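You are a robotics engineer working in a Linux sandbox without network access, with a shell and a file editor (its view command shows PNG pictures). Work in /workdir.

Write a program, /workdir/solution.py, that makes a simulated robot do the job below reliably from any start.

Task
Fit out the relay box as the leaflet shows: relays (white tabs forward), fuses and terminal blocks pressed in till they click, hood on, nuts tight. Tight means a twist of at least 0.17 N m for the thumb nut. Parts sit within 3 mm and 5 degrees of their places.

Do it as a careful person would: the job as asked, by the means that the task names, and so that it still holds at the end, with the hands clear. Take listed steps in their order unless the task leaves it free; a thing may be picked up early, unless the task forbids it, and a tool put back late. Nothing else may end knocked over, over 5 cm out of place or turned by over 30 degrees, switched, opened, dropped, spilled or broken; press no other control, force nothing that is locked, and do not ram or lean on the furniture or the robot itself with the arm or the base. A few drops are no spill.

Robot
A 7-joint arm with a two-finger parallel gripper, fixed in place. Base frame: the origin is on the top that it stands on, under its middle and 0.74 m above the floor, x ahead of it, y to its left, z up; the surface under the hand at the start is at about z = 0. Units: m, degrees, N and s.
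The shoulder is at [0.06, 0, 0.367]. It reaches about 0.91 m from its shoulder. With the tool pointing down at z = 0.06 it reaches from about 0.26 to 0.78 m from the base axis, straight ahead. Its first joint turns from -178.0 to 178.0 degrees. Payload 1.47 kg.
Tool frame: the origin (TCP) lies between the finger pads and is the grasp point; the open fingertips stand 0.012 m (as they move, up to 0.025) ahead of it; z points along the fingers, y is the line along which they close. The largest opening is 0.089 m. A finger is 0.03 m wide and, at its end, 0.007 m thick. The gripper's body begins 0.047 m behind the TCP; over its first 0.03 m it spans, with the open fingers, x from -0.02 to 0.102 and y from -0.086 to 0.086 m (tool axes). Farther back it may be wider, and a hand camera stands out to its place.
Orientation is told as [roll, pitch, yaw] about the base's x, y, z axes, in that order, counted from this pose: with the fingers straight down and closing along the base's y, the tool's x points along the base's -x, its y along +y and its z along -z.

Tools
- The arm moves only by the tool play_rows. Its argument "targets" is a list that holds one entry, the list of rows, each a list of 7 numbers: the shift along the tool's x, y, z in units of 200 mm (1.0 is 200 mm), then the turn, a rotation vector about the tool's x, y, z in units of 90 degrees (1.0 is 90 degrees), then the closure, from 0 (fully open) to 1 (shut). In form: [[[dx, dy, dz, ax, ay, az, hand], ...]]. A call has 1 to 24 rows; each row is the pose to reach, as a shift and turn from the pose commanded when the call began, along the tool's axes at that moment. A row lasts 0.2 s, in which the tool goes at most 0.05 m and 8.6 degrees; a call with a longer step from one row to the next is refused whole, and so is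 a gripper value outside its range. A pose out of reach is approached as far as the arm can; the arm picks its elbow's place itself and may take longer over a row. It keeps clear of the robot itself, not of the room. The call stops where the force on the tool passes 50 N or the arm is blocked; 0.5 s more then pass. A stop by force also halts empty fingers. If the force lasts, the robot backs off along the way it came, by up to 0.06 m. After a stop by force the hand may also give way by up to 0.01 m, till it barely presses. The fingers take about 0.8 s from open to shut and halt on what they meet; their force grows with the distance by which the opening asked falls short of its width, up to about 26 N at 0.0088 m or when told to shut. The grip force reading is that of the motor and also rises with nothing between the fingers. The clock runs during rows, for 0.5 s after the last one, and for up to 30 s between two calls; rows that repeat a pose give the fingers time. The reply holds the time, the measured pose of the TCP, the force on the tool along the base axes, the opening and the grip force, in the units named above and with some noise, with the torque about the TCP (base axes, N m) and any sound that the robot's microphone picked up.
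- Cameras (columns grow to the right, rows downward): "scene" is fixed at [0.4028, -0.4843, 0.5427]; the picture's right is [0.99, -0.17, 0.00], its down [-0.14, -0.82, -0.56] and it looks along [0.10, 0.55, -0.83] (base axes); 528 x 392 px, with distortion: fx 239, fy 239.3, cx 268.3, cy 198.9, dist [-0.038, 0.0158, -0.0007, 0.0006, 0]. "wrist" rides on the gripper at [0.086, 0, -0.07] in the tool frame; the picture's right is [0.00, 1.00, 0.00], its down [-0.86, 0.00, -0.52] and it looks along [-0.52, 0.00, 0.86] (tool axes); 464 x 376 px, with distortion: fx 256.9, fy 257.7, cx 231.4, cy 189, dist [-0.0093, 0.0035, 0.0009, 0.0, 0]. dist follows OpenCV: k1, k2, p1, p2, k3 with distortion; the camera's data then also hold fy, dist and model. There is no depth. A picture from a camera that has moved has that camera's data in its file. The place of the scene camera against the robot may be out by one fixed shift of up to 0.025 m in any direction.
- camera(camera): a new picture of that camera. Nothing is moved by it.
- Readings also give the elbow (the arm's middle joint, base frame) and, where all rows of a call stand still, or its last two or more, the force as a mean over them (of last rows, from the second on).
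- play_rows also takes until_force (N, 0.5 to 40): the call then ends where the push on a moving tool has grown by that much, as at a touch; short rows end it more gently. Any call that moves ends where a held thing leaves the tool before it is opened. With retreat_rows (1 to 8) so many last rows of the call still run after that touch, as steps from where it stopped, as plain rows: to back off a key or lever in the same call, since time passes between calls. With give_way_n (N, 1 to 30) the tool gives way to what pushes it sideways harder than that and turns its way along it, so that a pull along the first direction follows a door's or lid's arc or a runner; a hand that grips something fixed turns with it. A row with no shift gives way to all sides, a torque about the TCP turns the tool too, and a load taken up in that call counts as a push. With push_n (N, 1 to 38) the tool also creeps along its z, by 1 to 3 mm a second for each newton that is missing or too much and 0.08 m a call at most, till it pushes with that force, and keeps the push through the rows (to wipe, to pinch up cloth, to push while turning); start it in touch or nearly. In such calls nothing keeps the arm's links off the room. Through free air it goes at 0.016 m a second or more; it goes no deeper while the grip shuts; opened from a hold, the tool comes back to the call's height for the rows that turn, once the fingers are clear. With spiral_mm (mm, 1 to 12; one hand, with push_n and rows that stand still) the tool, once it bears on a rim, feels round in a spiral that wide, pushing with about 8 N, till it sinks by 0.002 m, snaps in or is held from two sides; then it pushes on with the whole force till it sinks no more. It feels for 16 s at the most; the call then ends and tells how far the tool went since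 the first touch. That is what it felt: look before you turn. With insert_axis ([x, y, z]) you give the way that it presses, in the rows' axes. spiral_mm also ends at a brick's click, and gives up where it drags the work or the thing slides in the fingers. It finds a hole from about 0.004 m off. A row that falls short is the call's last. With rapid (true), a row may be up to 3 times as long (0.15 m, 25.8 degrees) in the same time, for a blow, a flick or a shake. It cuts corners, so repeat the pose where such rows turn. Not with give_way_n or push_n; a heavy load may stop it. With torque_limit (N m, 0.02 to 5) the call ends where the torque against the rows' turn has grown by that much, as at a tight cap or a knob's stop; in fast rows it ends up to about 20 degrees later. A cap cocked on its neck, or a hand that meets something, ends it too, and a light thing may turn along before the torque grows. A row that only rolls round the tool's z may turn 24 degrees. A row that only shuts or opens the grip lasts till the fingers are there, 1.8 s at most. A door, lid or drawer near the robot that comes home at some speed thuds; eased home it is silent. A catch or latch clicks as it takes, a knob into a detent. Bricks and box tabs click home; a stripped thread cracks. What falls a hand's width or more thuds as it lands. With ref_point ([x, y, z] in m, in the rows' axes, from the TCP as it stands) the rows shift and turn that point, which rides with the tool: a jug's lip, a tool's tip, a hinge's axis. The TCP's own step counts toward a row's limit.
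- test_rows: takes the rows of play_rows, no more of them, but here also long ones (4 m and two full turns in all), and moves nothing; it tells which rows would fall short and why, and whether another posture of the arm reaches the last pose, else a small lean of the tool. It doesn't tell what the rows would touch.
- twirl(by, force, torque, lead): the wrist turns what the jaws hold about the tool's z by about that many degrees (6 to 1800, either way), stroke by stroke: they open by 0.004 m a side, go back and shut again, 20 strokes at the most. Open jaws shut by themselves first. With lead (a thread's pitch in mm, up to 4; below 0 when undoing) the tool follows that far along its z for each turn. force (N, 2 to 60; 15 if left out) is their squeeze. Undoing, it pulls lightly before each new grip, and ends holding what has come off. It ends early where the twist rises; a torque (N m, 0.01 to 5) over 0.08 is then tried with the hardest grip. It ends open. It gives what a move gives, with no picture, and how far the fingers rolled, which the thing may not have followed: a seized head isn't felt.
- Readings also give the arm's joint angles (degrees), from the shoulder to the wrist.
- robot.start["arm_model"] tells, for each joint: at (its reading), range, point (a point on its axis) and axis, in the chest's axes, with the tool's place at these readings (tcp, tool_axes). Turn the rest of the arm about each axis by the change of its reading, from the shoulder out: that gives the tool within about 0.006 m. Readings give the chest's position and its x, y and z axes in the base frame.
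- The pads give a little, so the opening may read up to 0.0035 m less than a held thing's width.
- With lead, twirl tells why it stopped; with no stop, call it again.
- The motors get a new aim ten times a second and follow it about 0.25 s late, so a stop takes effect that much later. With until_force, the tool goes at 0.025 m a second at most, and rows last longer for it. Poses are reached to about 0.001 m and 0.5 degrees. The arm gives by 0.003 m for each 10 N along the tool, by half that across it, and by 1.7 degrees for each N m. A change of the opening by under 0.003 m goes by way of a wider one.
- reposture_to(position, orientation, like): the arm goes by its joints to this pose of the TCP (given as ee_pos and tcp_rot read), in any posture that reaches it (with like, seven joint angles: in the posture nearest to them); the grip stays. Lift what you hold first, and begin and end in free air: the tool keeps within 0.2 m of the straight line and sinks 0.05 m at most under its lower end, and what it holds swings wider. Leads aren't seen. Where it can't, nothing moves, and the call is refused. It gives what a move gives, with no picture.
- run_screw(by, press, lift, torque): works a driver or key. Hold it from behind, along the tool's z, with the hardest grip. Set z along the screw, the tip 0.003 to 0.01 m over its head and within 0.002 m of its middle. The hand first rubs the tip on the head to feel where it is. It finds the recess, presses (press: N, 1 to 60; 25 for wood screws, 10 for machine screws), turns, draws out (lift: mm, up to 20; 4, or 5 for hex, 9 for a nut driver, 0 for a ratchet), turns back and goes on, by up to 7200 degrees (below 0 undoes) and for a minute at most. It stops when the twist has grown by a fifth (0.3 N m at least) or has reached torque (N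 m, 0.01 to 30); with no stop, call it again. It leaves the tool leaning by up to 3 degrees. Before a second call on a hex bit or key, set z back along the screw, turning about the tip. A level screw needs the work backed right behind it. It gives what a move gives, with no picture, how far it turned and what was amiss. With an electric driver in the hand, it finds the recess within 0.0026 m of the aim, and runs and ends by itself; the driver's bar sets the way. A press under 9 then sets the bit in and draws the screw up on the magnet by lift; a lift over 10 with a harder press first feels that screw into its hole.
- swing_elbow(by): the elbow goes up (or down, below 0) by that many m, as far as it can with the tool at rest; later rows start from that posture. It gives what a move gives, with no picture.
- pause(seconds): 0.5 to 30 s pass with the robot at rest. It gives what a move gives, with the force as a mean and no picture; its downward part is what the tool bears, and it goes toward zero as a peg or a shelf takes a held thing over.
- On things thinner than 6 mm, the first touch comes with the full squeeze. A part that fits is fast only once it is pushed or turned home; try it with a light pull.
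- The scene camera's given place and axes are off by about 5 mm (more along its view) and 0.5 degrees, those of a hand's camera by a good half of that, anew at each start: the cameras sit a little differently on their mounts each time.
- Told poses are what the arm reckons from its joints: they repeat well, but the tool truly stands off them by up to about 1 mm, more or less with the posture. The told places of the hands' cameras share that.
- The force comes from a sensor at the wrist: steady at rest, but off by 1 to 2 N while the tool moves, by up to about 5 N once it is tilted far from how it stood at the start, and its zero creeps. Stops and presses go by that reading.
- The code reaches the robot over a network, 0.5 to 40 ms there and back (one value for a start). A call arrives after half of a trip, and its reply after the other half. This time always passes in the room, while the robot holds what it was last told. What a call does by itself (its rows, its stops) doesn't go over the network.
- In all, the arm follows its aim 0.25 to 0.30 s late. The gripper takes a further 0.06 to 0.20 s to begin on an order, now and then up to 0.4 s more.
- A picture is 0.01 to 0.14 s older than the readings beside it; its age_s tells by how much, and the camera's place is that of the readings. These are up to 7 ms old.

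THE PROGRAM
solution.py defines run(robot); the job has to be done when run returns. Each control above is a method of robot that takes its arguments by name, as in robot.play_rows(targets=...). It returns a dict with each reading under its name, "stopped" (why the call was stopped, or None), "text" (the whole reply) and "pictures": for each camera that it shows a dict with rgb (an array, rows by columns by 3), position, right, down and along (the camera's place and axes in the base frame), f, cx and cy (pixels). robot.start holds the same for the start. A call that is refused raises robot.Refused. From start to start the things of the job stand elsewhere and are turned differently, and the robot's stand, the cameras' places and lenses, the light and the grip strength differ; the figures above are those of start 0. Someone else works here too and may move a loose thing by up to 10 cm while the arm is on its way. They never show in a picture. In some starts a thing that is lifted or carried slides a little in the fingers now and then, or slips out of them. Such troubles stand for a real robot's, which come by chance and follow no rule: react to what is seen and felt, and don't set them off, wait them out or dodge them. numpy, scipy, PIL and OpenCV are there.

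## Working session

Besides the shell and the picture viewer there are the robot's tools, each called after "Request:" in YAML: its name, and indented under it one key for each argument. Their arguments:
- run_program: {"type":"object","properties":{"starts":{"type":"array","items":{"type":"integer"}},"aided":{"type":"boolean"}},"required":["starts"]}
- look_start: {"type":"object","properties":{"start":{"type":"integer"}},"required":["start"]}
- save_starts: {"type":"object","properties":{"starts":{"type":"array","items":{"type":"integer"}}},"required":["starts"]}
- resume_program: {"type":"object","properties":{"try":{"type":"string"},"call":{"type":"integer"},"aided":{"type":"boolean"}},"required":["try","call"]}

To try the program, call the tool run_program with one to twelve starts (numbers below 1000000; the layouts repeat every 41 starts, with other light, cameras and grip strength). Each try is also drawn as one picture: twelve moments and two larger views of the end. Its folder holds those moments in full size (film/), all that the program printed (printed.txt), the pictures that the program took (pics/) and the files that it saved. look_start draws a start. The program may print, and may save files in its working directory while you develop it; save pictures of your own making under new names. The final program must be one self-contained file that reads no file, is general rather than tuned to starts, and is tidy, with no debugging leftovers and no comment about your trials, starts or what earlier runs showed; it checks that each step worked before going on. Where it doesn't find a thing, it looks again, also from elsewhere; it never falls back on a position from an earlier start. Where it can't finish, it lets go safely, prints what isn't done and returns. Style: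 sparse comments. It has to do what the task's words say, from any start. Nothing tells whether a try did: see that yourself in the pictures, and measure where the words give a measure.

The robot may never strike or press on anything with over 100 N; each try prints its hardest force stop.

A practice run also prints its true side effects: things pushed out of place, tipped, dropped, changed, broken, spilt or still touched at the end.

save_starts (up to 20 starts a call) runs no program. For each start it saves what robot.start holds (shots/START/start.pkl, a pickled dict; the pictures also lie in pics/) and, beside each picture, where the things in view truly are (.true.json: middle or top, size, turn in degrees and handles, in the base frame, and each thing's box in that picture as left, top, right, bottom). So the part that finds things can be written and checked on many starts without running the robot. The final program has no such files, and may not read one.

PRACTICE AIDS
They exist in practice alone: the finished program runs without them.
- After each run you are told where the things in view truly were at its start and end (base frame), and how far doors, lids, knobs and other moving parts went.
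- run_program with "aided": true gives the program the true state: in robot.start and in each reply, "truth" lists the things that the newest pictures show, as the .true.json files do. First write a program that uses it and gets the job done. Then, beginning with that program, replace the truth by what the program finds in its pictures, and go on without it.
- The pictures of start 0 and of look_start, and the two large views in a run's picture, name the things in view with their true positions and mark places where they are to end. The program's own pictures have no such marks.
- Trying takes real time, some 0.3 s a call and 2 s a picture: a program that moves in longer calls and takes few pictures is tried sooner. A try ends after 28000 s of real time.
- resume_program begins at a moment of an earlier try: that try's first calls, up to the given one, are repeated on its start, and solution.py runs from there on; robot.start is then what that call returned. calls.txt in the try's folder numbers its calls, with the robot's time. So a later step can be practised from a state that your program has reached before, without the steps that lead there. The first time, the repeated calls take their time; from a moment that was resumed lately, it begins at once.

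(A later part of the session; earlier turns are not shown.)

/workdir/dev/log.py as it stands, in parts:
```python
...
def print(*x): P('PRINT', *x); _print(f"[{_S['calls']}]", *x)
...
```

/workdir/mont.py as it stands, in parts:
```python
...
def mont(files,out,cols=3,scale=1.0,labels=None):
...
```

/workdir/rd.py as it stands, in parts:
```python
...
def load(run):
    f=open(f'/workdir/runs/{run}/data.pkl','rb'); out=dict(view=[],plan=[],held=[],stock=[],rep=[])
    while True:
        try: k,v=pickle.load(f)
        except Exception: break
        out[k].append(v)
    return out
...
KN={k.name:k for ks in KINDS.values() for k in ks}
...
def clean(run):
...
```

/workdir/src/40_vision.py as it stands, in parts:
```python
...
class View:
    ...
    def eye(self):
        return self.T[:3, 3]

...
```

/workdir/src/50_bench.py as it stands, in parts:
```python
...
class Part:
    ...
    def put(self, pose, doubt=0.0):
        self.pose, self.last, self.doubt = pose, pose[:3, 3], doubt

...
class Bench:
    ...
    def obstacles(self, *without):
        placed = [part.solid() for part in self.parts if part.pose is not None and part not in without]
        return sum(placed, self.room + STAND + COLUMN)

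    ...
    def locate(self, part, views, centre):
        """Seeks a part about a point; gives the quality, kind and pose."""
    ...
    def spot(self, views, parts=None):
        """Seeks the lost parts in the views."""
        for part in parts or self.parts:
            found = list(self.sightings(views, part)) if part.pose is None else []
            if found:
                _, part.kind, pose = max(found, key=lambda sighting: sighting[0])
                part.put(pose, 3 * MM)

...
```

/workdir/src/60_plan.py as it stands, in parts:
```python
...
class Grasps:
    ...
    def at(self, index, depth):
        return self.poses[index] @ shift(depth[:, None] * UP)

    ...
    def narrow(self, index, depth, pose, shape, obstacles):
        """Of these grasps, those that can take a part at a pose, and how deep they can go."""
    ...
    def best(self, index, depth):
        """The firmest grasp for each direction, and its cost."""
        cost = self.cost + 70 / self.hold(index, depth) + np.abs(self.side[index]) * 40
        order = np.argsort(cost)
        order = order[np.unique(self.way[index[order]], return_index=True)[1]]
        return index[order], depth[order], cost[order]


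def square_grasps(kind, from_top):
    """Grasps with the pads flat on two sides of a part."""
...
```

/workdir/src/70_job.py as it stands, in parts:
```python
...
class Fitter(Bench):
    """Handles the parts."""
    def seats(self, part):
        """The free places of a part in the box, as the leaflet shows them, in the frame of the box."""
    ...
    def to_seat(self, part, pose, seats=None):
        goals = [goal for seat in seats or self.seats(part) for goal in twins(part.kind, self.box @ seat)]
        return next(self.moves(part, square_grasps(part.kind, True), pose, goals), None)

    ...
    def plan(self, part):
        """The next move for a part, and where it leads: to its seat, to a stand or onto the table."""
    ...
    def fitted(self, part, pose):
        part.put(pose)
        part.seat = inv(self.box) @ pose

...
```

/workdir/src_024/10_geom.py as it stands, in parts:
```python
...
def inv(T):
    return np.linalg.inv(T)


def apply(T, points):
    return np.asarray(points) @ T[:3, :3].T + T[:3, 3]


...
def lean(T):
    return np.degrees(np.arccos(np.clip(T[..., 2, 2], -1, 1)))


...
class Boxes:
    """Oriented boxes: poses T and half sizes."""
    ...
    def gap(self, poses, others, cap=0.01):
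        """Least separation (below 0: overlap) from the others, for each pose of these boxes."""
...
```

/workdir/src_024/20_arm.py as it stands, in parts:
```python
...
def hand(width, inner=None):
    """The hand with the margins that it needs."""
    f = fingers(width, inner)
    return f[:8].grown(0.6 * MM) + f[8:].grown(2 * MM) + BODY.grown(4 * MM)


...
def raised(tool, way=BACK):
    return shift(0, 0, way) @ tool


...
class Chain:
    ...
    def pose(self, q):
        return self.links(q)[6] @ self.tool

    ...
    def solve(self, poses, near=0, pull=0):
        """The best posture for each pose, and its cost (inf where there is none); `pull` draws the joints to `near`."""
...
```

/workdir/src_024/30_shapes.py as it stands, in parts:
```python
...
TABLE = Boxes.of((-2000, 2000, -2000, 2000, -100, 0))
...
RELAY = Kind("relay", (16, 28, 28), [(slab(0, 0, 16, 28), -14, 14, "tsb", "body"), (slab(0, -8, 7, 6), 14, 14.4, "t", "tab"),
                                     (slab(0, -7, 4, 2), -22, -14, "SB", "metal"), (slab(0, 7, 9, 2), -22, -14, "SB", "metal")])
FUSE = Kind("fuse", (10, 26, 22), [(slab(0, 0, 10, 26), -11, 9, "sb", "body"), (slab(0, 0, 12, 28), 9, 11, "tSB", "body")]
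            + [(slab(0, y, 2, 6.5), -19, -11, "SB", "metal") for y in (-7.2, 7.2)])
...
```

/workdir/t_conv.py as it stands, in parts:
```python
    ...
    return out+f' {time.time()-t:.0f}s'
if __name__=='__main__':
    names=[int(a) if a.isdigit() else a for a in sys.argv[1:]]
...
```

Request:
run_program:
  starts: [222,223,227,235,240,244,245,255,256,260,282,275]

```text
start 222: the program ran to its end; ended at 1129 s after 489 calls; force stops 0; side effects: none; picture: runs/028_start222/film.png
truly, at the start (base frame, m): clear hood middle [0.311, 0.205, 0.044], turned -45.0 degrees; blue relay middle [0.589, -0.226, 0.026], turned -34.0 degrees; orange relay middle [0.704, -0.112, 0.026], turned 138.0 degrees; orange relay middle [0.541, -0.302, 0.026], turned -148.0 degrees; blue relay middle [0.568, -0.093, 0.026], turned -134.0 degrees; red fuse middle [0.47, -0.233, 0.013], turned 169.0 degrees; yellow fuse middle [0.733, -0.267, 0.013], turned 150.0 degrees; purple fuse middle [0.738, -0.21, 0.013], turned -69.0 degrees; white fuse middle [0.785, -0.158, 0.013], turned -176.0 degrees; six-way terminal block middle [0.329, -0.147, 0.007], turned -14.0 degrees; three-way terminal block middle [0.662, -0.33, 0.021], turned 98.0 degrees; five-way terminal block middle [0.759, -0.108, 0.021], turned 142.0 degrees; four-way terminal block middle [0.64, -0.264, 0.021], turned 13.0 degrees; thumb nut middle [0.485, 0.146, 0.015], turned -17.0 degrees; thumb nut middle [0.238, 0.013, 0.015], turned 87.0 degrees; relay box leaflet middle [0.642, 0.189, 0.133], turned -45.0 degrees
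truly, at the end (base frame, m): clear hood middle [0.479, 0.026, 0.063], turned -45.0 degrees; blue relay middle [0.459, 0.083, 0.047], turned -45.0 degrees; orange relay middle [0.51, 0.032, 0.047], turned -45.0 degrees; orange relay middle [0.484, 0.057, 0.047], turned -45.0 degrees; blue relay middle [0.535, 0.007, 0.047], turned -45.0 degrees; red fuse middle [0.426, 0.05, 0.044], turned 135.0 degrees; yellow fuse middle [0.452, 0.025, 0.044], turned 135.0 degrees; purple fuse middle [0.477, 0.0, 0.044], turned -45.0 degrees; white fuse middle [0.503, -0.026, 0.044], turned -45.0 degrees; six-way terminal block middle [0.376, 0.03, 0.042], turned 135.0 degrees; three-way terminal block middle [0.414, -0.008, 0.042], turned 135.0 degrees; five-way terminal block middle [0.45, -0.044, 0.042], turned 135.0 degrees; four-way terminal block middle [0.486, -0.08, 0.042], turned -45.0 degrees; thumb nut middle [0.417, 0.088, 0.082], turned 7.0 degrees; thumb nut middle [0.54, -0.035, 0.082], turned 74.0 degrees; relay box base middle [0.467, 0.014, 0.047], turned -45.0 degrees
The relay box is fitted out.

start 223: the program ran to its end; ended at 1118 s after 496 calls; force stops 0; side effects: none; picture: runs/028_start223/film.png
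truly, at the start (base frame, m): clear hood middle [0.404, -0.08, 0.044], turned -78.0 degrees; blue relay middle [0.447, -0.594, 0.026], turned -158.0 degrees; orange relay middle [0.236, -0.229, 0.026], turned -81.0 degrees; orange relay middle [0.365, -0.548, 0.026], turned 77.0 degrees; blue relay middle [0.215, -0.547, 0.026], turned 87.0 degrees; red fuse middle [0.19, -0.326, 0.013], turned 13.0 degrees; yellow fuse middle [0.163, -0.538, 0.013], turned 107.0 degrees; purple fuse middle [0.169, -0.408, 0.013], turned -90.0 degrees; white fuse middle [0.162, -0.587, 0.013], turned -70.0 degrees; six-way terminal block middle [0.238, -0.697, 0.021], turned 88.0 degrees; three-way terminal block middle [0.447, -0.552, 0.021], turned -26.0 degrees; five-way terminal block middle [0.286, -0.521, 0.021], turned -11.0 degrees; four-way terminal block middle [0.183, -0.28, 0.021], turned -82.0 degrees; thumb nut middle [0.273, -0.085, 0.015], turned -100.0 degrees; thumb nut middle [0.189, -0.224, 0.015], turned 84.0 degrees; relay box base middle [0.34, -0.32, 0.047], turned -90.0 degrees
truly, at the end (base frame, m): clear hood middle [0.357, -0.321, 0.063], turned -90.0 degrees; blue relay middle [0.383, -0.266, 0.047], turned -90.0 degrees; orange relay middle [0.383, -0.303, 0.047], turned -90.0 degrees; orange relay middle [0.383, -0.339, 0.047], turned -90.0 degrees; blue relay middle [0.383, -0.375, 0.047], turned -90.0 degrees; red fuse middle [0.337, -0.266, 0.044], turned -90.0 degrees; yellow fuse middle [0.337, -0.302, 0.044], turned -90.0 degrees; purple fuse middle [0.337, -0.338, 0.044], turned -90.0 degrees; white fuse middle [0.337, -0.374, 0.044], turned -90.0 degrees; six-way terminal block middle [0.287, -0.245, 0.042], turned 90.0 degrees; three-way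 terminal block middle [0.287, -0.298, 0.042], turned -90.0 degrees; five-way terminal block middle [0.287, -0.349, 0.042], turned -90.0 degrees; four-way terminal block middle [0.287, -0.4, 0.042], turned -90.0 degrees; thumb nut middle [0.357, -0.233, 0.082], turned -158.0 degrees; thumb nut middle [0.357, -0.407, 0.082], turned 86.0 degrees; relay box base middle [0.34, -0.32, 0.047], turned -90.0 degrees
The relay box is fitted out.

start 227: the program ran to its end; ended at 1213 s after 564 calls; force stops 0; side effects: none; picture: runs/028_start227/film.png
truly, at the start (base frame, m): clear hood middle [0.075, 0.365, 0.044], turned 0.0 degrees; blue relay middle [0.443, 0.46, 0.026], turned 73.0 degrees; orange relay middle [0.223, 0.451, 0.026], turned -168.0 degrees; orange relay middle [0.67, 0.271, 0.026], turned 81.0 degrees; blue relay middle [0.712, 0.45, 0.026], turned -135.0 degrees; red fuse middle [0.412, 0.234, 0.013], turned 40.0 degrees; yellow fuse middle [0.597, 0.279, 0.013], turned 11.0 degrees; purple fuse middle [0.522, 0.434, 0.013], turned -176.0 degrees; white fuse middle [0.545, 0.202, 0.013], turned 61.0 degrees; six-way terminal block middle [0.64, 0.419, 0.021], turned 171.0 degrees; three-way terminal block middle [0.177, 0.274, 0.021], turned 61.0 degrees; five-way terminal block middle [0.711, 0.195, 0.021], turned 26.0 degrees; four-way terminal block middle [0.596, 0.369, 0.021], turned -153.0 degrees; thumb nut middle [0.17, 0.214, 0.015], turned 58.0 degrees; relay box base middle [0.32, 0.34, 0.047], turned 0.0 degrees; relay box leaflet middle [0.32, 0.588, 0.133], turned 0.0 degrees
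truly, at the end (base frame, m): clear hood middle [0.321, 0.357, 0.063], turned 0.0 degrees; blue relay middle [0.375, 0.383, 0.047], turned 0.0 degrees; orange relay middle [0.303, 0.383, 0.047], turned 0.0 degrees; orange relay middle [0.339, 0.383, 0.047], turned 0.0 degrees; blue relay middle [0.267, 0.383, 0.047], turned 0.0 degrees; red fuse middle [0.266, 0.337, 0.044], turned 0.0 degrees; yellow fuse middle [0.302, 0.337, 0.044], turned 0.0 degrees; purple fuse middle [0.338, 0.337, 0.044], turned 0.0 degrees; white fuse middle [0.374, 0.337, 0.044], turned 0.0 degrees; six-way terminal block middle [0.245, 0.287, 0.042], turned -180.0 degrees; three-way terminal block middle [0.298, 0.287, 0.042], turned 0.0 degrees; five-way terminal block middle [0.349, 0.287, 0.042], turned 0.0 degrees; four-way terminal block middle [0.4, 0.286, 0.042], turned 180.0 degrees; thumb nut middle [0.234, 0.357, 0.082], turned 46.0 degrees; thumb nut middle [0.408, 0.356, 0.082], turned 145.0 degrees; relay box base middle [0.32, 0.34, 0.047], turned 0.0 degrees
red fuse: the grasp missed
white fuse: it slipped out of the fingers
6-way block: the held thing left the tool; the commanded pose is now the measured one
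The relay box is fitted out.

start 235: the program ran to its end; ended at 1389 s after 698 calls; force stops 0; side effects: none; picture: runs/028_start235/film.png
truly, at the start (base frame, m): clear hood middle [0.365, 0.025, 0.044], turned -90.0 degrees; blue relay middle [0.19, -0.493, 0.026], turned 168.0 degrees; orange relay middle [0.365, -0.63, 0.018], turned -6.0 degrees; orange relay middle [0.467, -0.558, 0.026], turned 116.0 degrees; blue relay middle [0.331, -0.567, 0.019], turned 56.0 degrees; red fuse middle [0.369, -0.572, 0.013], turned 2.0 degrees; yellow fuse middle [0.415, -0.61, 0.013], turned 16.0 degrees; purple fuse middle [0.296, -0.606, 0.013], turned -4.0 degrees; white fuse middle [0.459, -0.136, 0.013], turned -63.0 degrees; six-way terminal block middle [0.162, -0.39, 0.021], turned 126.0 degrees; three-way terminal block middle [0.315, -0.406, 0.021], turned -8.0 degrees; five-way terminal block middle [0.464, -0.365, 0.021], turned -44.0 degrees; four-way terminal block middle [0.453, -0.487, 0.021], turned -147.0 degrees; thumb nut middle [0.162, -0.138, 0.015], turned -98.0 degrees; thumb nut middle [0.273, 0.033, 0.015], turned 151.0 degrees; relay box base middle [0.34, -0.22, 0.047], turned -90.0 degrees
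truly, at the end (base frame, m): clear hood middle [0.357, -0.219, 0.063], turned -90.0 degrees; blue relay middle [0.383, -0.166, 0.047], turned -90.0 degrees; orange relay middle [0.383, -0.238, 0.047], turned -90.0 degrees; orange relay middle [0.383, -0.201, 0.047], turned -90.0 degrees; blue relay middle [0.383, -0.274, 0.047], turned -90.0 degrees; red fuse middle [0.337, -0.165, 0.044], turned -90.0 degrees; yellow fuse middle [0.337, -0.201, 0.044], turned -90.0 degrees; purple fuse middle [0.337, -0.237, 0.044], turned -90.0 degrees; white fuse middle [0.337, -0.273, 0.044], turned -90.0 degrees; six-way terminal block middle [0.287, -0.144, 0.042], turned 90.0 degrees; three-way terminal block middle [0.287, -0.197, 0.042], turned -90.0 degrees; five-way terminal block middle [0.287, -0.248, 0.042], turned -90.0 degrees; four-way terminal block middle [0.287, -0.299, 0.042], turned -90.0 degrees; thumb nut middle [0.357, -0.132, 0.082], turned -38.0 degrees; thumb nut middle [0.357, -0.306, 0.082], turned 48.0 degrees; relay box base middle [0.34, -0.219, 0.047], turned -90.0 degrees
truly, parts that move: brown mailer left inner wall turns from 90 (shut) to 0 (open) degrees: 0 at the start, 0 to 0 on the way, 0 at the end; brown mailer left outer wall turns from 90 (shut) to 0 (open) degrees: 0 at the start, 0 to 0 on the way, 0 at the end
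yellow fuse: the held thing left the tool; the commanded pose is now the measured one
yellow fuse: it is no longer where it was
3-way block: it would not click in
The relay box is fitted out.

start 240: the program ran to its end; ended at 1182 s after 510 calls; force stops 0; side effects: none; picture: runs/028_start240/film.png
truly, at the start (base frame, m): clear hood middle [0.24, 0.276, 0.044], turned -45.0 degrees; blue relay middle [0.676, -0.025, 0.026], turned 85.0 degrees; orange relay middle [0.604, -0.255, 0.026], turned 37.0 degrees; orange relay middle [0.586, -0.192, 0.026], turned -137.0 degrees; blue relay middle [0.412, -0.152, 0.026], turned -71.0 degrees; red fuse middle [0.553, -0.096, 0.013], turned 130.0 degrees; yellow fuse middle [0.622, -0.155, 0.017], turned 141.0 degrees; purple fuse middle [0.475, -0.241, 0.013], turned 26.0 degrees; white fuse middle [0.466, -0.075, 0.013], turned -99.0 degrees; six-way terminal block middle [0.671, -0.197, 0.021], turned 53.0 degrees; three-way terminal block middle [0.252, 0.018, 0.021], turned -97.0 degrees; five-way terminal block middle [0.72, -0.124, 0.021], turned 31.0 degrees; four-way terminal block middle [0.275, -0.133, 0.013], turned 53.0 degrees; thumb nut middle [0.203, 0.08, 0.015], turned 164.0 degrees; thumb nut middle [0.168, 0.125, 0.015], turned 133.0 degrees; relay box leaflet middle [0.571, 0.26, 0.133], turned -45.0 degrees
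truly, at the end (base frame, m): clear hood middle [0.409, 0.097, 0.063], turned -45.0 degrees; blue relay middle [0.388, 0.153, 0.047], turned -45.0 degrees; orange relay middle [0.439, 0.102, 0.047], turned -45.0 degrees; orange relay middle [0.414, 0.128, 0.047], turned -45.0 degrees; blue relay middle [0.465, 0.077, 0.047], turned -45.0 degrees; red fuse middle [0.356, 0.121, 0.044], turned -45.0 degrees; yellow fuse middle [0.381, 0.096, 0.044], turned -45.0 degrees; purple fuse middle [0.407, 0.07, 0.044], turned -45.0 degrees; white fuse middle [0.432, 0.045, 0.044], turned -45.0 degrees; six-way terminal block middle [0.305, 0.101, 0.042], turned -45.0 degrees; three-way terminal block middle [0.343, 0.063, 0.042], turned -45.0 degrees; five-way terminal block middle [0.379, 0.027, 0.042], turned -45.0 degrees; four-way terminal block middle [0.415, -0.009, 0.042], turned 135.0 degrees; thumb nut middle [0.346, 0.158, 0.082], turned 75.0 degrees; thumb nut middle [0.469, 0.035, 0.082], turned -4.0 degrees; relay box base middle [0.396, 0.085, 0.047], turned -45.0 degrees
purple fuse: it slipped out of the fingers
The relay box is fitted out.

start 244: the program ran to its end; ended at 1137 s after 508 calls; force stops 0; side effects: none; picture: runs/028_start244/film.png
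truly, at the start (base frame, m): clear hood middle [0.311, 0.205, 0.044], turned -45.0 degrees; blue relay middle [0.352, -0.173, 0.014], turned 98.0 degrees; orange relay middle [0.348, -0.1, 0.026], turned 95.0 degrees; orange relay middle [0.657, -0.009, 0.026], turned 31.0 degrees; blue relay middle [0.526, 0.109, 0.026], turned -137.0 degrees; red fuse middle [0.58, -0.311, 0.013], turned 18.0 degrees; yellow fuse middle [0.676, -0.293, 0.013], turned -31.0 degrees; purple fuse middle [0.42, -0.295, 0.005], turned -56.0 degrees; white fuse middle [0.79, -0.157, 0.013], turned -134.0 degrees; six-way terminal block middle [0.651, -0.153, 0.021], turned -72.0 degrees; three-way terminal block middle [0.326, -0.045, 0.021], turned -20.0 degrees; five-way terminal block middle [0.515, -0.247, 0.021], turned -124.0 degrees; four-way terminal block middle [0.482, -0.238, 0.021], turned 45.0 degrees; thumb nut middle [0.44, -0.144, 0.015], turned 59.0 degrees; thumb nut middle [0.247, 0.077, 0.015], turned 158.0 degrees; relay box base middle [0.467, 0.014, 0.047], turned -45.0 degrees
truly, at the end (base frame, m): clear hood middle [0.479, 0.026, 0.063], turned -45.0 degrees; blue relay middle [0.534, 0.006, 0.047], turned -45.0 degrees; orange relay middle [0.509, 0.032, 0.047], turned -45.0 degrees; orange relay middle [0.484, 0.057, 0.047], turned -45.0 degrees; blue relay middle [0.459, 0.083, 0.047], turned -45.0 degrees; red fuse middle [0.426, 0.05, 0.044], turned 135.0 degrees; yellow fuse middle [0.451, 0.025, 0.044], turned 135.0 degrees; purple fuse middle [0.477, -0.001, 0.044], turned -45.0 degrees; white fuse middle [0.502, -0.026, 0.044], turned -45.0 degrees; six-way terminal block middle [0.376, 0.03, 0.042], turned -45.0 degrees; three-way terminal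 block middle [0.413, -0.008, 0.042], turned -45.0 degrees; five-way terminal block middle [0.449, -0.044, 0.042], turned -45.0 degrees; four-way terminal block middle [0.485, -0.08, 0.042], turned -45.0 degrees; thumb nut middle [0.54, -0.035, 0.082], turned 49.0 degrees; thumb nut middle [0.417, 0.088, 0.082], turned 92.0 degrees; relay box base middle [0.466, 0.014, 0.047], turned -45.0 degrees
The relay box is fitted out.

start 245: the program ran to its end; ended at 1710 s after 948 calls; force stops 0; side effects: none; picture: runs/028_start245/film.png
truly, at the start (base frame, m): clear hood middle [0.404, 0.13, 0.044], turned -98.0 degrees; blue relay middle [0.117, -0.371, 0.014], turned 97.0 degrees; orange relay middle [0.33, -0.258, 0.026], turned -121.0 degrees; orange relay middle [0.415, -0.532, 0.018], turned 26.0 degrees; blue relay middle [0.111, -0.293, 0.018], turned -180.0 degrees; red fuse middle [0.284, -0.529, 0.01], turned 82.0 degrees; yellow fuse middle [0.475, -0.392, 0.013], turned 92.0 degrees; purple fuse middle [0.323, -0.412, 0.013], turned -89.0 degrees; white fuse middle [0.304, -0.467, 0.013], turned 118.0 degrees; six-way terminal block middle [0.461, -0.291, 0.021], turned 12.0 degrees; three-way terminal block middle [0.185, -0.127, 0.021], turned 139.0 degrees; five-way terminal block middle [0.339, -0.555, 0.007], turned -16.0 degrees; four-way terminal block middle [0.282, -0.427, 0.021], turned -125.0 degrees; thumb nut middle [0.206, -0.211, 0.015], turned 17.0 degrees; thumb nut middle [0.201, -0.039, 0.015], turned -43.0 degrees; relay box leaflet middle [0.588, -0.12, 0.133], turned -90.0 degrees
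truly, at the end (base frame, m): clear hood middle [0.404, 0.13, 0.044], turned -98.0 degrees; blue relay middle [0.383, -0.174, 0.047], turned -90.0 degrees; orange relay middle [0.383, -0.138, 0.047], turned -90.0 degrees; orange relay middle [0.383, -0.102, 0.047], turned -90.0 degrees; blue relay middle [0.383, -0.066, 0.047], turned -90.0 degrees; red fuse middle [0.338, -0.066, 0.044], turned -90.0 degrees; yellow fuse middle [0.337, -0.102, 0.044], turned 90.0 degrees; purple fuse middle [0.337, -0.138, 0.044], turned -90.0 degrees; white fuse middle [0.337, -0.174, 0.044], turned 90.0 degrees; six-way terminal block middle [0.078, -0.444, 0.007], turned -45.0 degrees; three-way terminal block middle [0.287, -0.098, 0.042], turned 90.0 degrees; five-way terminal block middle [0.287, -0.149, 0.042], turned -90.0 degrees; four-way terminal block middle [0.287, -0.2, 0.042], turned -90.0 degrees; thumb nut middle [0.206, -0.211, 0.015], turned 17.0 degrees; thumb nut middle [0.201, -0.039, 0.015], turned -43.0 degrees; address label middle [0.214, -0.62, 0.075], turned -90.0 degrees
6-way block: it slipped out of the fingers
Not fitted: hood, 6-way block, black nut, black nut

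start 255: the program ran to its end; ended at 1025 s after 463 calls; force stops 0; side effects: none; picture: runs/028_start255/film.png
truly, at the start (base frame, m): clear hood middle [0.075, 0.365, 0.044], turned 0.0 degrees; blue relay middle [0.522, 0.255, 0.026], turned -95.0 degrees; orange relay middle [0.337, 0.229, 0.026], turned -88.0 degrees; orange relay middle [0.454, 0.191, 0.026], turned -178.0 degrees; blue relay middle [0.482, 0.105, 0.018], turned -80.0 degrees; red fuse middle [0.407, 0.174, 0.013], turned 126.0 degrees; yellow fuse middle [0.695, 0.294, 0.013], turned 36.0 degrees; purple fuse middle [0.624, 0.261, 0.013], turned 148.0 degrees; white fuse middle [0.602, 0.497, 0.008], turned -110.0 degrees; six-way terminal block middle [0.509, 0.2, 0.021], turned -135.0 degrees; three-way terminal block middle [0.221, 0.465, 0.021], turned 22.0 degrees; five-way terminal block middle [0.307, 0.46, 0.021], turned 25.0 degrees; four-way terminal block middle [0.345, 0.185, 0.021], turned 3.0 degrees; thumb nut middle [0.103, 0.461, 0.015], turned 24.0 degrees; thumb nut middle [0.286, 0.153, 0.011], turned -94.0 degrees; relay kit board middle [0.32, 0.32, 0.009], turned 0.0 degrees
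truly, at the end (base frame, m): clear hood middle [0.32, 0.357, 0.063], turned 0.0 degrees; blue relay middle [0.267, 0.383, 0.047], turned 0.0 degrees; orange relay middle [0.303, 0.383, 0.047], turned 0.0 degrees; orange relay middle [0.339, 0.382, 0.047], turned 0.0 degrees; blue relay middle [0.375, 0.382, 0.047], turned 0.0 degrees; red fuse middle [0.266, 0.337, 0.044], turned 0.0 degrees; yellow fuse middle [0.302, 0.336, 0.044], turned 0.0 degrees; purple fuse middle [0.338, 0.337, 0.044], turned 0.0 degrees; white fuse middle [0.374, 0.337, 0.044], turned 180.0 degrees; six-way terminal block middle [0.245, 0.287, 0.042], turned 180.0 degrees; three-way terminal block middle [0.298, 0.287, 0.042], turned 0.0 degrees; five-way terminal block middle [0.349, 0.286, 0.042], turned 0.0 degrees; four-way terminal block middle [0.4, 0.286, 0.042], turned 0.0 degrees; thumb nut middle [0.407, 0.356, 0.082], turned -42.0 degrees; thumb nut middle [0.233, 0.357, 0.082], turned -115.0 degrees; relay box base middle [0.32, 0.34, 0.047], turned 0.0 degrees
The relay box is fitted out.

start 256: the program ran to its end; ended at 1314 s after 620 calls; force stops 0; side effects: none; picture: runs/028_start256/film.png
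truly, at the start (base frame, m): clear hood middle [0.267, 0.334, 0.044], turned 49.0 degrees; blue relay middle [0.559, 0.074, 0.026], turned -51.0 degrees; orange relay middle [0.411, -0.253, 0.008], turned 16.0 degrees; orange relay middle [0.74, -0.129, 0.026], turned -166.0 degrees; blue relay middle [0.532, -0.153, 0.026], turned 22.0 degrees; red fuse middle [0.393, -0.06, 0.013], turned -43.0 degrees; yellow fuse middle [0.276, 0.121, 0.013], turned 36.0 degrees; purple fuse middle [0.618, -0.231, 0.013], turned 70.0 degrees; white fuse middle [0.291, 0.032, 0.013], turned 179.0 degrees; six-way terminal block middle [0.695, -0.281, 0.007], turned -133.0 degrees; three-way terminal block middle [0.616, -0.038, 0.017], turned -74.0 degrees; five-way terminal block middle [0.344, -0.033, 0.021], turned -10.0 degrees; four-way terminal block middle [0.698, -0.104, 0.021], turned -69.0 degrees; thumb nut middle [0.272, -0.137, 0.007], turned -34.0 degrees; thumb nut middle [0.217, 0.125, 0.015], turned -150.0 degrees; relay box base middle [0.431, 0.049, 0.047], turned -45.0 degrees
truly, at the end (base frame, m): clear hood middle [0.443, 0.061, 0.063], turned -45.0 degrees; blue relay middle [0.423, 0.118, 0.047], turned -45.0 degrees; orange relay middle [0.474, 0.067, 0.047], turned -45.0 degrees; orange relay middle [0.448, 0.093, 0.047], turned -45.0 degrees; blue relay middle [0.499, 0.042, 0.047], turned -45.0 degrees; red fuse middle [0.391, 0.086, 0.044], turned -45.0 degrees; yellow fuse middle [0.416, 0.06, 0.044], turned -45.0 degrees; purple fuse middle [0.441, 0.035, 0.044], turned 135.0 degrees; white fuse middle [0.467, 0.01, 0.044], turned 135.0 degrees; six-way terminal block middle [0.34, 0.065, 0.042], turned -45.0 degrees; three-way terminal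 block middle [0.378, 0.028, 0.042], turned -45.0 degrees; five-way terminal block middle [0.414, -0.008, 0.042], turned -45.0 degrees; four-way terminal block middle [0.45, -0.044, 0.042], turned -45.0 degrees; thumb nut middle [0.381, 0.123, 0.082], turned -26.0 degrees; thumb nut middle [0.504, 0.0, 0.082], turned 100.0 degrees; relay box base middle [0.431, 0.05, 0.047], turned -45.0 degrees
The relay box is fitted out.

start 260: the program ran to its end; ended at 1386 s after 641 calls; force stops 0; side effects: none; picture: runs/028_start260/film.png
truly, at the start (base frame, m): clear hood middle [0.402, 0.672, 0.044], turned 89.0 degrees; blue relay middle [0.223, -0.029, 0.018], turned -91.0 degrees; orange relay middle [0.451, 0.424, 0.026], turned -152.0 degrees; orange relay middle [0.474, 0.019, 0.026], turned -113.0 degrees; blue relay middle [0.492, 0.106, 0.018], turned 22.0 degrees; red fuse middle [0.394, 0.039, 0.013], turned -149.0 degrees; yellow fuse middle [0.152, 0.513, 0.01], turned 5.0 degrees; purple fuse middle [0.183, 0.115, 0.013], turned 95.0 degrees; white fuse middle [0.193, 0.395, 0.013], turned -118.0 degrees; three-way terminal block middle [0.21, 0.283, 0.021], turned -15.0 degrees; five-way terminal block middle [0.233, 0.099, 0.021], turned -91.0 degrees; four-way terminal block middle [0.459, 0.151, 0.021], turned 94.0 degrees; thumb nut middle [0.213, 0.595, 0.015], turned 61.0 degrees; thumb nut middle [0.091, 0.358, 0.007], turned -107.0 degrees; relay box base middle [0.34, 0.38, 0.047], turned -90.0 degrees; relay kit board middle [0.32, 0.38, 0.009], turned -90.0 degrees
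truly, at the end (base frame, m): clear hood middle [0.357, 0.38, 0.063], turned 90.0 degrees; blue relay middle [0.384, 0.326, 0.047], turned -90.0 degrees; orange relay middle [0.383, 0.398, 0.047], turned -90.0 degrees; orange relay middle [0.384, 0.362, 0.047], turned -90.0 degrees; blue relay middle [0.383, 0.434, 0.047], turned -90.0 degrees; red fuse middle [0.337, 0.434, 0.044], turned -90.0 degrees; yellow fuse middle [0.338, 0.398, 0.044], turned 90.0 degrees; purple fuse middle [0.338, 0.362, 0.044], turned 90.0 degrees; white fuse middle [0.338, 0.326, 0.044], turned -90.0 degrees; six-way terminal block middle [0.287, 0.455, 0.042], turned -90.0 degrees; three-way terminal block middle [0.287, 0.402, 0.042], turned 90.0 degrees; five-way terminal block middle [0.288, 0.351, 0.042], turned 90.0 degrees; four-way terminal block middle [0.288, 0.3, 0.042], turned 90.0 degrees; thumb nut middle [0.357, 0.467, 0.082], turned 11.0 degrees; thumb nut middle [0.358, 0.293, 0.082], turned -167.0 degrees; relay box base middle [0.341, 0.38, 0.047], turned -90.0 degrees
orange relay: stopped in row 2: the held thing left the tool; the commanded pose is now the measured one
orange relay: it is no longer where it was
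orange relay: stopped in row 1: the held thing left the tool; the commanded pose is now the measured one
purple fuse: the held thing left the tool; the commanded pose is now the measured one
The relay box is fitted out.

start 282: the program ran to its end; ended at 1400 s after 669 calls; force stops 0; side effects: none; picture: runs/028_start282/film.png
truly, at the start (base frame, m): clear hood middle [0.311, 0.205, 0.044], turned -45.0 degrees; blue relay middle [0.642, -0.003, 0.026], turned -17.0 degrees; orange relay middle [0.474, 0.153, 0.026], turned 159.0 degrees; orange relay middle [0.696, -0.35, 0.014], turned -76.0 degrees; blue relay middle [0.778, -0.134, 0.026], turned 22.0 degrees; red fuse middle [0.686, -0.291, 0.013], turned -11.0 degrees; yellow fuse middle [0.531, -0.381, 0.005], turned -109.0 degrees; purple fuse middle [0.723, -0.235, 0.013], turned 97.0 degrees; white fuse middle [0.381, -0.051, 0.013], turned 114.0 degrees; six-way terminal block middle [0.617, -0.237, 0.021], turned 95.0 degrees; three-way terminal block middle [0.621, -0.064, 0.022], turned -146.0 degrees; five-way terminal block middle [0.578, 0.049, 0.021], turned 155.0 degrees; four-way terminal block middle [0.407, -0.121, 0.021], turned -58.0 degrees; thumb nut middle [0.224, 0.018, 0.015], turned 168.0 degrees; thumb nut middle [0.532, 0.114, 0.015], turned 97.0 degrees; relay box base middle [0.467, 0.014, 0.047], turned -45.0 degrees
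truly, at the end (base frame, m): clear hood middle [0.479, 0.026, 0.063], turned -45.0 degrees; blue relay middle [0.535, 0.005, 0.047], turned -45.0 degrees; orange relay middle [0.484, 0.056, 0.047], turned -45.0 degrees; orange relay middle [0.51, 0.031, 0.047], turned -45.0 degrees; blue relay middle [0.459, 0.082, 0.047], turned -45.0 degrees; red fuse middle [0.427, 0.05, 0.044], turned -45.0 degrees; yellow fuse middle [0.452, 0.024, 0.044], turned -45.0 degrees; purple fuse middle [0.477, -0.002, 0.044], turned -45.0 degrees; white fuse middle [0.503, -0.027, 0.044], turned -45.0 degrees; six-way terminal block middle [0.376, 0.029, 0.042], turned 135.0 degrees; three-way terminal block middle [0.414, -0.009, 0.042], turned 135.0 degrees; five-way terminal block middle [0.45, -0.045, 0.042], turned 135.0 degrees; four-way terminal block middle [0.486, -0.081, 0.042], turned -45.0 degrees; thumb nut middle [0.54, -0.036, 0.082], turned 127.0 degrees; thumb nut middle [0.417, 0.087, 0.082], turned 179.0 degrees; relay box base middle [0.467, 0.013, 0.047], turned -45.0 degrees
yellow fuse: it is no longer where it was
black nut: the arm fell short
black nut: no clear way
The relay box is fitted out.

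start 275: the program ran to its end; ended at 1232 s after 539 calls; force stops 0; side effects: none; picture: runs/028_start275/film.png
truly, at the start (base frame, m): clear hood middle [0.326, 0.241, 0.044], turned 151.0 degrees; blue relay middle [0.619, 0.029, 0.026], turned 54.0 degrees; orange relay middle [0.356, -0.142, 0.018], turned 175.0 degrees; orange relay middle [0.612, -0.317, 0.026], turned 48.0 degrees; blue relay middle [0.709, -0.245, 0.026], turned -5.0 degrees; red fuse middle [0.357, -0.22, 0.005], turned 162.0 degrees; yellow fuse middle [0.485, 0.166, 0.013], turned -83.0 degrees; purple fuse middle [0.774, -0.168, 0.013], turned 82.0 degrees; white fuse middle [0.697, -0.307, 0.013], turned 96.0 degrees; six-way terminal block middle [0.72, -0.057, 0.021], turned -39.0 degrees; three-way terminal block middle [0.332, 0.066, 0.021], turned -111.0 degrees; five-way terminal block middle [0.419, -0.107, 0.021], turned -121.0 degrees; four-way terminal block middle [0.823, -0.188, 0.021], turned -68.0 degrees; thumb nut middle [0.284, -0.143, 0.007], turned -177.0 degrees; thumb nut middle [0.317, 0.014, 0.015], turned -42.0 degrees; relay box base middle [0.467, 0.014, 0.047], turned -45.0 degrees
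truly, at the end (base frame, m): clear hood middle [0.479, 0.025, 0.063], turned 135.0 degrees; blue relay middle [0.535, 0.005, 0.047], turned -45.0 degrees; orange relay middle [0.485, 0.056, 0.047], turned -45.0 degrees; orange relay middle [0.51, 0.031, 0.047], turned -45.0 degrees; blue relay middle [0.459, 0.082, 0.047], turned -45.0 degrees; red fuse middle [0.427, 0.05, 0.044], turned 135.0 degrees; yellow fuse middle [0.452, 0.024, 0.044], turned 135.0 degrees; purple fuse middle [0.478, -0.001, 0.044], turned -45.0 degrees; white fuse middle [0.503, -0.027, 0.044], turned -45.0 degrees; six-way terminal block middle [0.376, 0.029, 0.042], turned 135.0 degrees; three-way terminal block middle [0.414, -0.009, 0.042], turned 135.0 degrees; five-way terminal block middle [0.45, -0.045, 0.042], turned -45.0 degrees; four-way terminal block middle [0.486, -0.081, 0.042], turned -45.0 degrees; thumb nut middle [0.54, -0.036, 0.082], turned -167.0 degrees; thumb nut middle [0.417, 0.087, 0.082], turned -92.0 degrees; relay box base middle [0.467, 0.013, 0.047], turned -45.0 degrees
hood: the grasp missed
The relay box is fitted out.
```

```bash
cd /workdir; export OMP_NUM_THREADS=1 OPENBLAS_NUM_THREADS=1; cat > t_245.py <<'E'
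from rd import *
b,V=clean('028_start245')
pickle.dump((b.box,b.camera,b.grey,b.room.T,b.room.half,b.clutter.T,b.clutter.half),open('/tmp/245s.pkl','wb'))
K=sorted(V); print(K)
K=[k for k in K if k>=440][:24]
mont([np.clip(V[k].image,0,255).astype(np.uint8)[:,:,::-1].copy() for k in K],'v/m.png',6,0.62,K)
E
python t_245.py
```

```text
[0, 2, 5, 7, 10, 12, 14, 17, 19, 22, 26, 29, 32, 34, 39, 51, 62, 69, 82, 84, 88, 96, 107, 111, 115, 123, 133, 135, 138, 147, 157, 160, 166, 183, 185, 189, 199, 211, 220, 230, 232, 236, 245, 253, 255, 260, 274, 284, 293, 303, 305, 309, 317, 326, 328, 332, 343, 354, 363, 373, 376, 380, 389, 400, 407, 418, 420, 423, 439, 441, 445, 459, 461, 466, 479, 481, 486, 499, 501, 505, 519, 521, 525, 539, 541, 545, 559, 561, 565, 578, 580, 585, 598, 600, 604, 618, 620, 624, 637, 639, 644, 658, 661, 666, 675, 685, 687, 690, 697, 705, 708, 712, 721, 730, 732, 736, 746, 758, 765, 773, 775, 779, 790, 792, 794, 797, 801, 807, 815, 817, 821, 827, 835, 837, 842, 848, 856, 858, 862, 868, 876, 878, 882, 889, 897, 899, 903, 916, 918, 922, 936, 938, 942, 955, 957, 961, 974, 976, 981, 994, 996, 1000]
```

View /workdir/v/m.png

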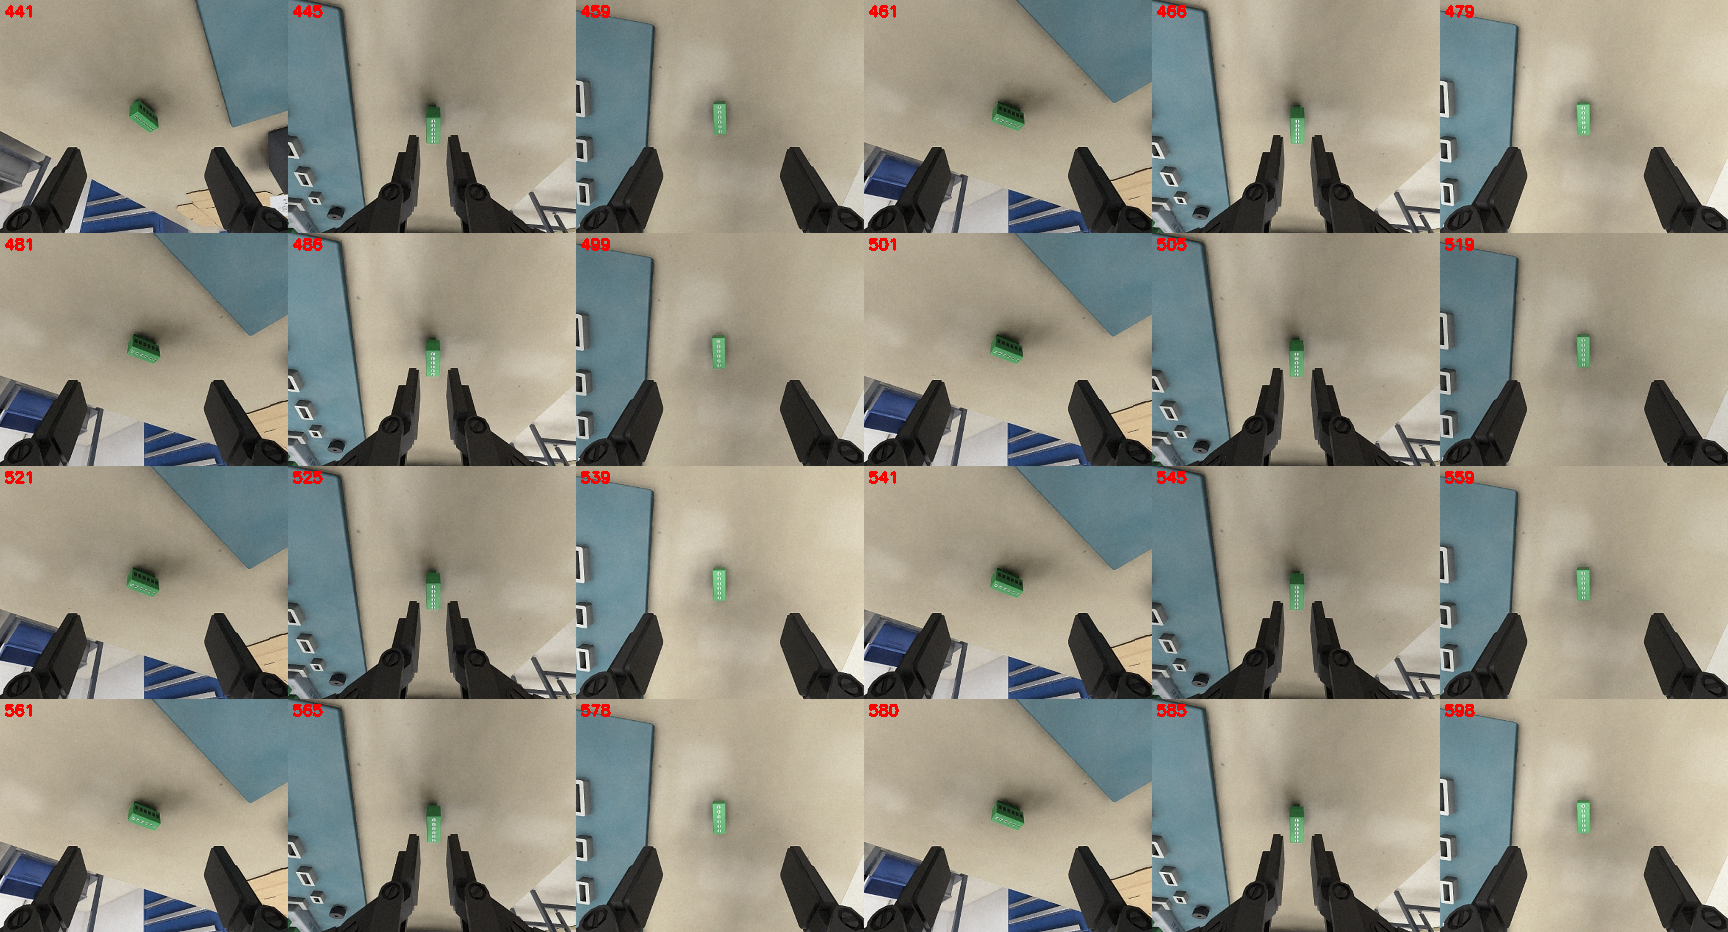

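```bash
cd /workdir; export OMP_NUM_THREADS=1 OPENBLAS_NUM_THREADS=1; cat > t_245b.py <<'E'
from rd import *
b,V=clean('028_start245')
b.spot([V[k] for k in sorted(V)][1:10])
for p in b.parts: print(p, None if p.pose is None else (apply(inv(b.box),p.last)*1e3).round(), end=' | ')
print()
pickle.dump([(p.colour,p.kind.name,p.pose) for p in b.parts],open('/tmp/245p.pkl','wb'))
K=[k for k in sorted(V) if 373<=k<=441]+[661,666,675,685,690,697,708,712,721,730,736,746,758,765,773,790,807]
mont([np.clip(V[k].image,0,255).astype(np.uint8)[:,:,::-1].copy() for k in K[:30]],'v/m.png',6,0.62,K[:30])
for p in b.parts:
    if p.kind in (RELAY,FUSE): b.fitted(p,b.box@b.seats(p)[0])
six=[p for p in b.parts if p.kind.name==6][0]
vs=[V[459],V[461]]
A=np.zeros((3,3));r=np.zeros(3)
for v in vs:
    d=v.T[:3,2]; M=np.eye(3)-np.outer(d,d); A+=M; r+=M@v.eye
c=np.linalg.solve(A,r); q,k,pose=b.locate(six,vs,c); print(q,k.name,pose[:3,3],lean(pose)); six.kind=k; six.put(pose,.0005)
print(b.to_seat(six,pose)); m,w=b.plan(six); print(w,m.cost)
E
python t_245b.py
```

```text
hood [-250.   64.   68.] | blue relay [ 251. -227.   14.] | blue relay [ 174. -229.   22.] | orange relay [138. -10.  30.] | orange relay [412.  76.  21.] | 6-way block [171. 121.  24.] | 3-way block [   7. -155.   24.] | 4-way block [307. -58.  24.] | 5-way block [440.  -2.   6.] | red fuse [410. -53.  10.] | yellow fuse [268. 135.  13.] | purple fuse [296. -17.  13.] | black nut [ -81. -139.   17.] | black nut [  91. -134.   17.] | white fuse [344. -38.  13.] | 
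0.810364322065887 6 [ 0.08 -0.44  0.02] 0.11674099199045741
None
anyhow 5.026865828012771
```

View /workdir/v/m.png

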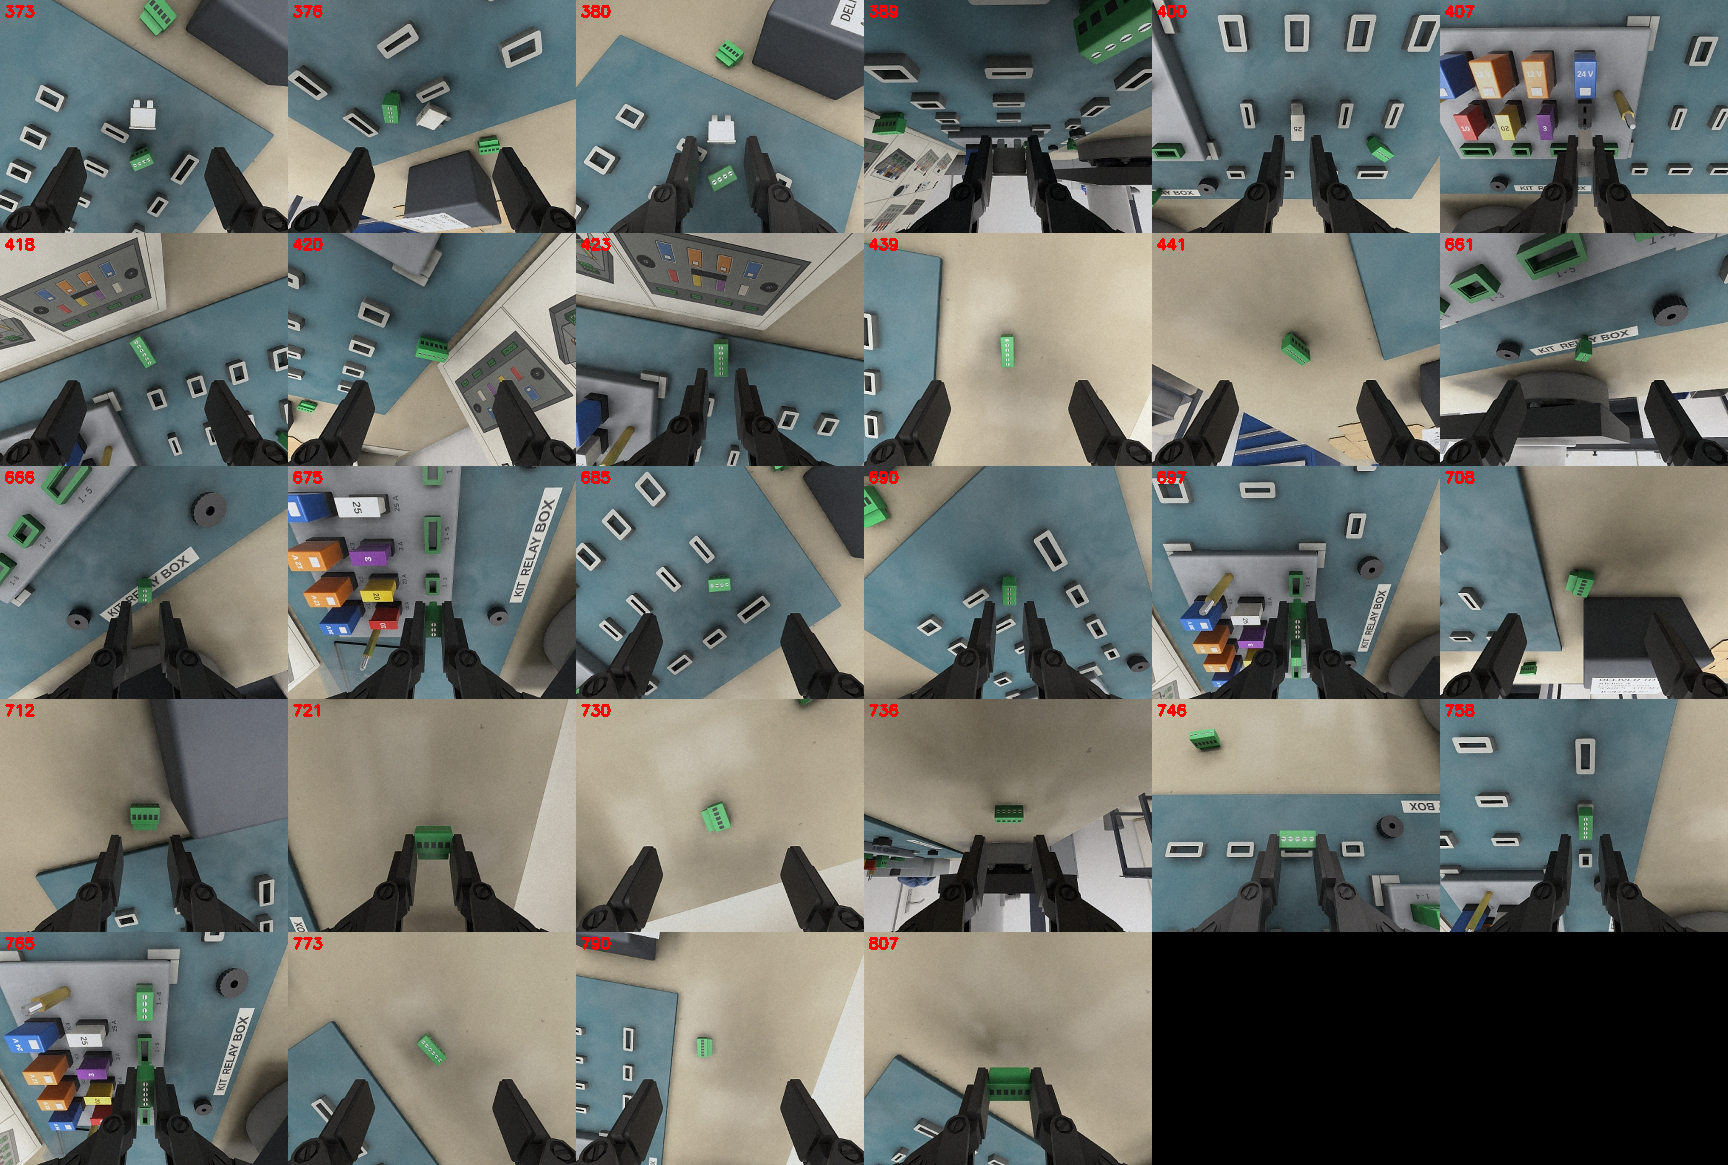

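```bash
cd /workdir; export OMP_NUM_THREADS=1 OPENBLAS_NUM_THREADS=1; cat > t_245c.py <<'E'
from rd import *
def state():
    class R: start=pickle.load(open('/workdir/shots/40/start.pkl','rb'))
    b=Fitter(R); s=pickle.load(open('/tmp/245s.pkl','rb')); b.box,b.camera,b.grey=s[:3]; b.room=Boxes(*s[3:5]); b.clutter=Boxes(*s[5:])
    for p,(c,k,T) in zip(b.parts,pickle.load(open('/tmp/245p.pkl','rb'))): p.kind=KN[k]; p.put(T,.003)
    for p in b.parts:
        if p.kind in (RELAY,FUSE): b.fitted(p,b.box@b.seats(p)[0])
    return b,[p for p in b.parts if p.kind.name==6][0]
if __name__=='__main__':
    b,six=state(); ch=b.arm.chain; ob=b.obstacles(six)
    seat=b.box@b.seats(six)[0]; print(seat[:3,3])
    for g in square_grasps(six.kind,True):
      for spare in (.008,.0045):
        sh=hand(g.width+spare,g.width)
        i,d=g.narrow(np.arange(len(g.way)),g.deepest,seat,sh,ob); print('width',g.width,spare,len(i))
        if not len(i): continue
        i,d,c=g.best(i,d); T=seat@g.at(i,d); q,cost=ch.solve(T)
        for t,qq,cc in zip(T,q,cost):
            print(t[:3,0].round(1),qq.round(),round(cc,1),'armgap',round(ch.gap(qq,ob)*1e3,1),'self',round(ch.gap(qq,TABLE)*1e3,1), 'raised',ch.solve(raised(t),qq,10)[1], round(ch.gap(ch.solve(raised(t),qq,10)[0],ob)[0]*1e3,1))
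E
python t_245c.py; grep -h "PLAN 6" runs/019_start81/log.txt runs/020_start122/log.txt | cut -c1-150
```

```text
[ 0.29 -0.04  0.05]
width 0.013000000000000001 0.008 10
[-0.  1. -0.] [-40.   7.  14. 171. -50.   2. -66.] 0.9 armgap 11.6 self 125.2 raised [9.15] 1.2
[ 0. -1.  0.] [-40.   7.  14. 171. -50.   2. 114.] 0.9 armgap 11.6 self 125.2 raised [9.15] 1.2
width 0.013000000000000001 0.0045 10
[-0.  1. -0.] [-40.   7.  14. 171. -50.   2. -66.] 0.9 armgap 11.6 self 125.2 raised [9.15] 1.2
[ 0. -1.  0.] [-40.   7.  14. 171. -50.   2. 114.] 0.9 armgap 11.6 self 125.2 raised [9.15] 1.2
width 0.03248 0.008 10
[-1. -0. -0.] [ 17.   7. -13. 171.  50.   2. 134.] 0.9 armgap 15.6 self 125.1 raised [9.41] 5.7
[1. 0. 0.] [-36.   7.  10. 172. -47.   2.  22.] 0.9 armgap 11.8 self 125.0 raised [8.75] 1.0
width 0.03248 0.0045 10
[-1. -0. -0.] [ 17.   7. -13. 171.  50.   2. 134.] 0.9 armgap 15.6 self 125.1 raised [9.41] 5.7
[1. 0. 0.] [-36.   7.  10. 172. -47.   2.  22.] 0.9 armgap 11.8 self 125.0 raised [8.75] 1.0
[528 822s] PLAN 6-way block stand c5 w13+8 tilt 5/5 [170.7 121.   24.2] -> [ 315.  -110.    25.5]
[545 848s] PLAN 6-way block seat c8 w32+8 tilt 0/0 [ 315.  -110.    25.5] -> [-75.  -53.   45.5]
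[388 639s] PLAN 6-way block stand c5 w13+8 tilt 5/5 [171.  121.   24.3] -> [ 315.  -110.    25.5]
[405 672s] PLAN 6-way block seat c9 w32+8 tilt 0/0 [ 315.  -110.    25.5] -> [-75.  -53.   45.5]
```

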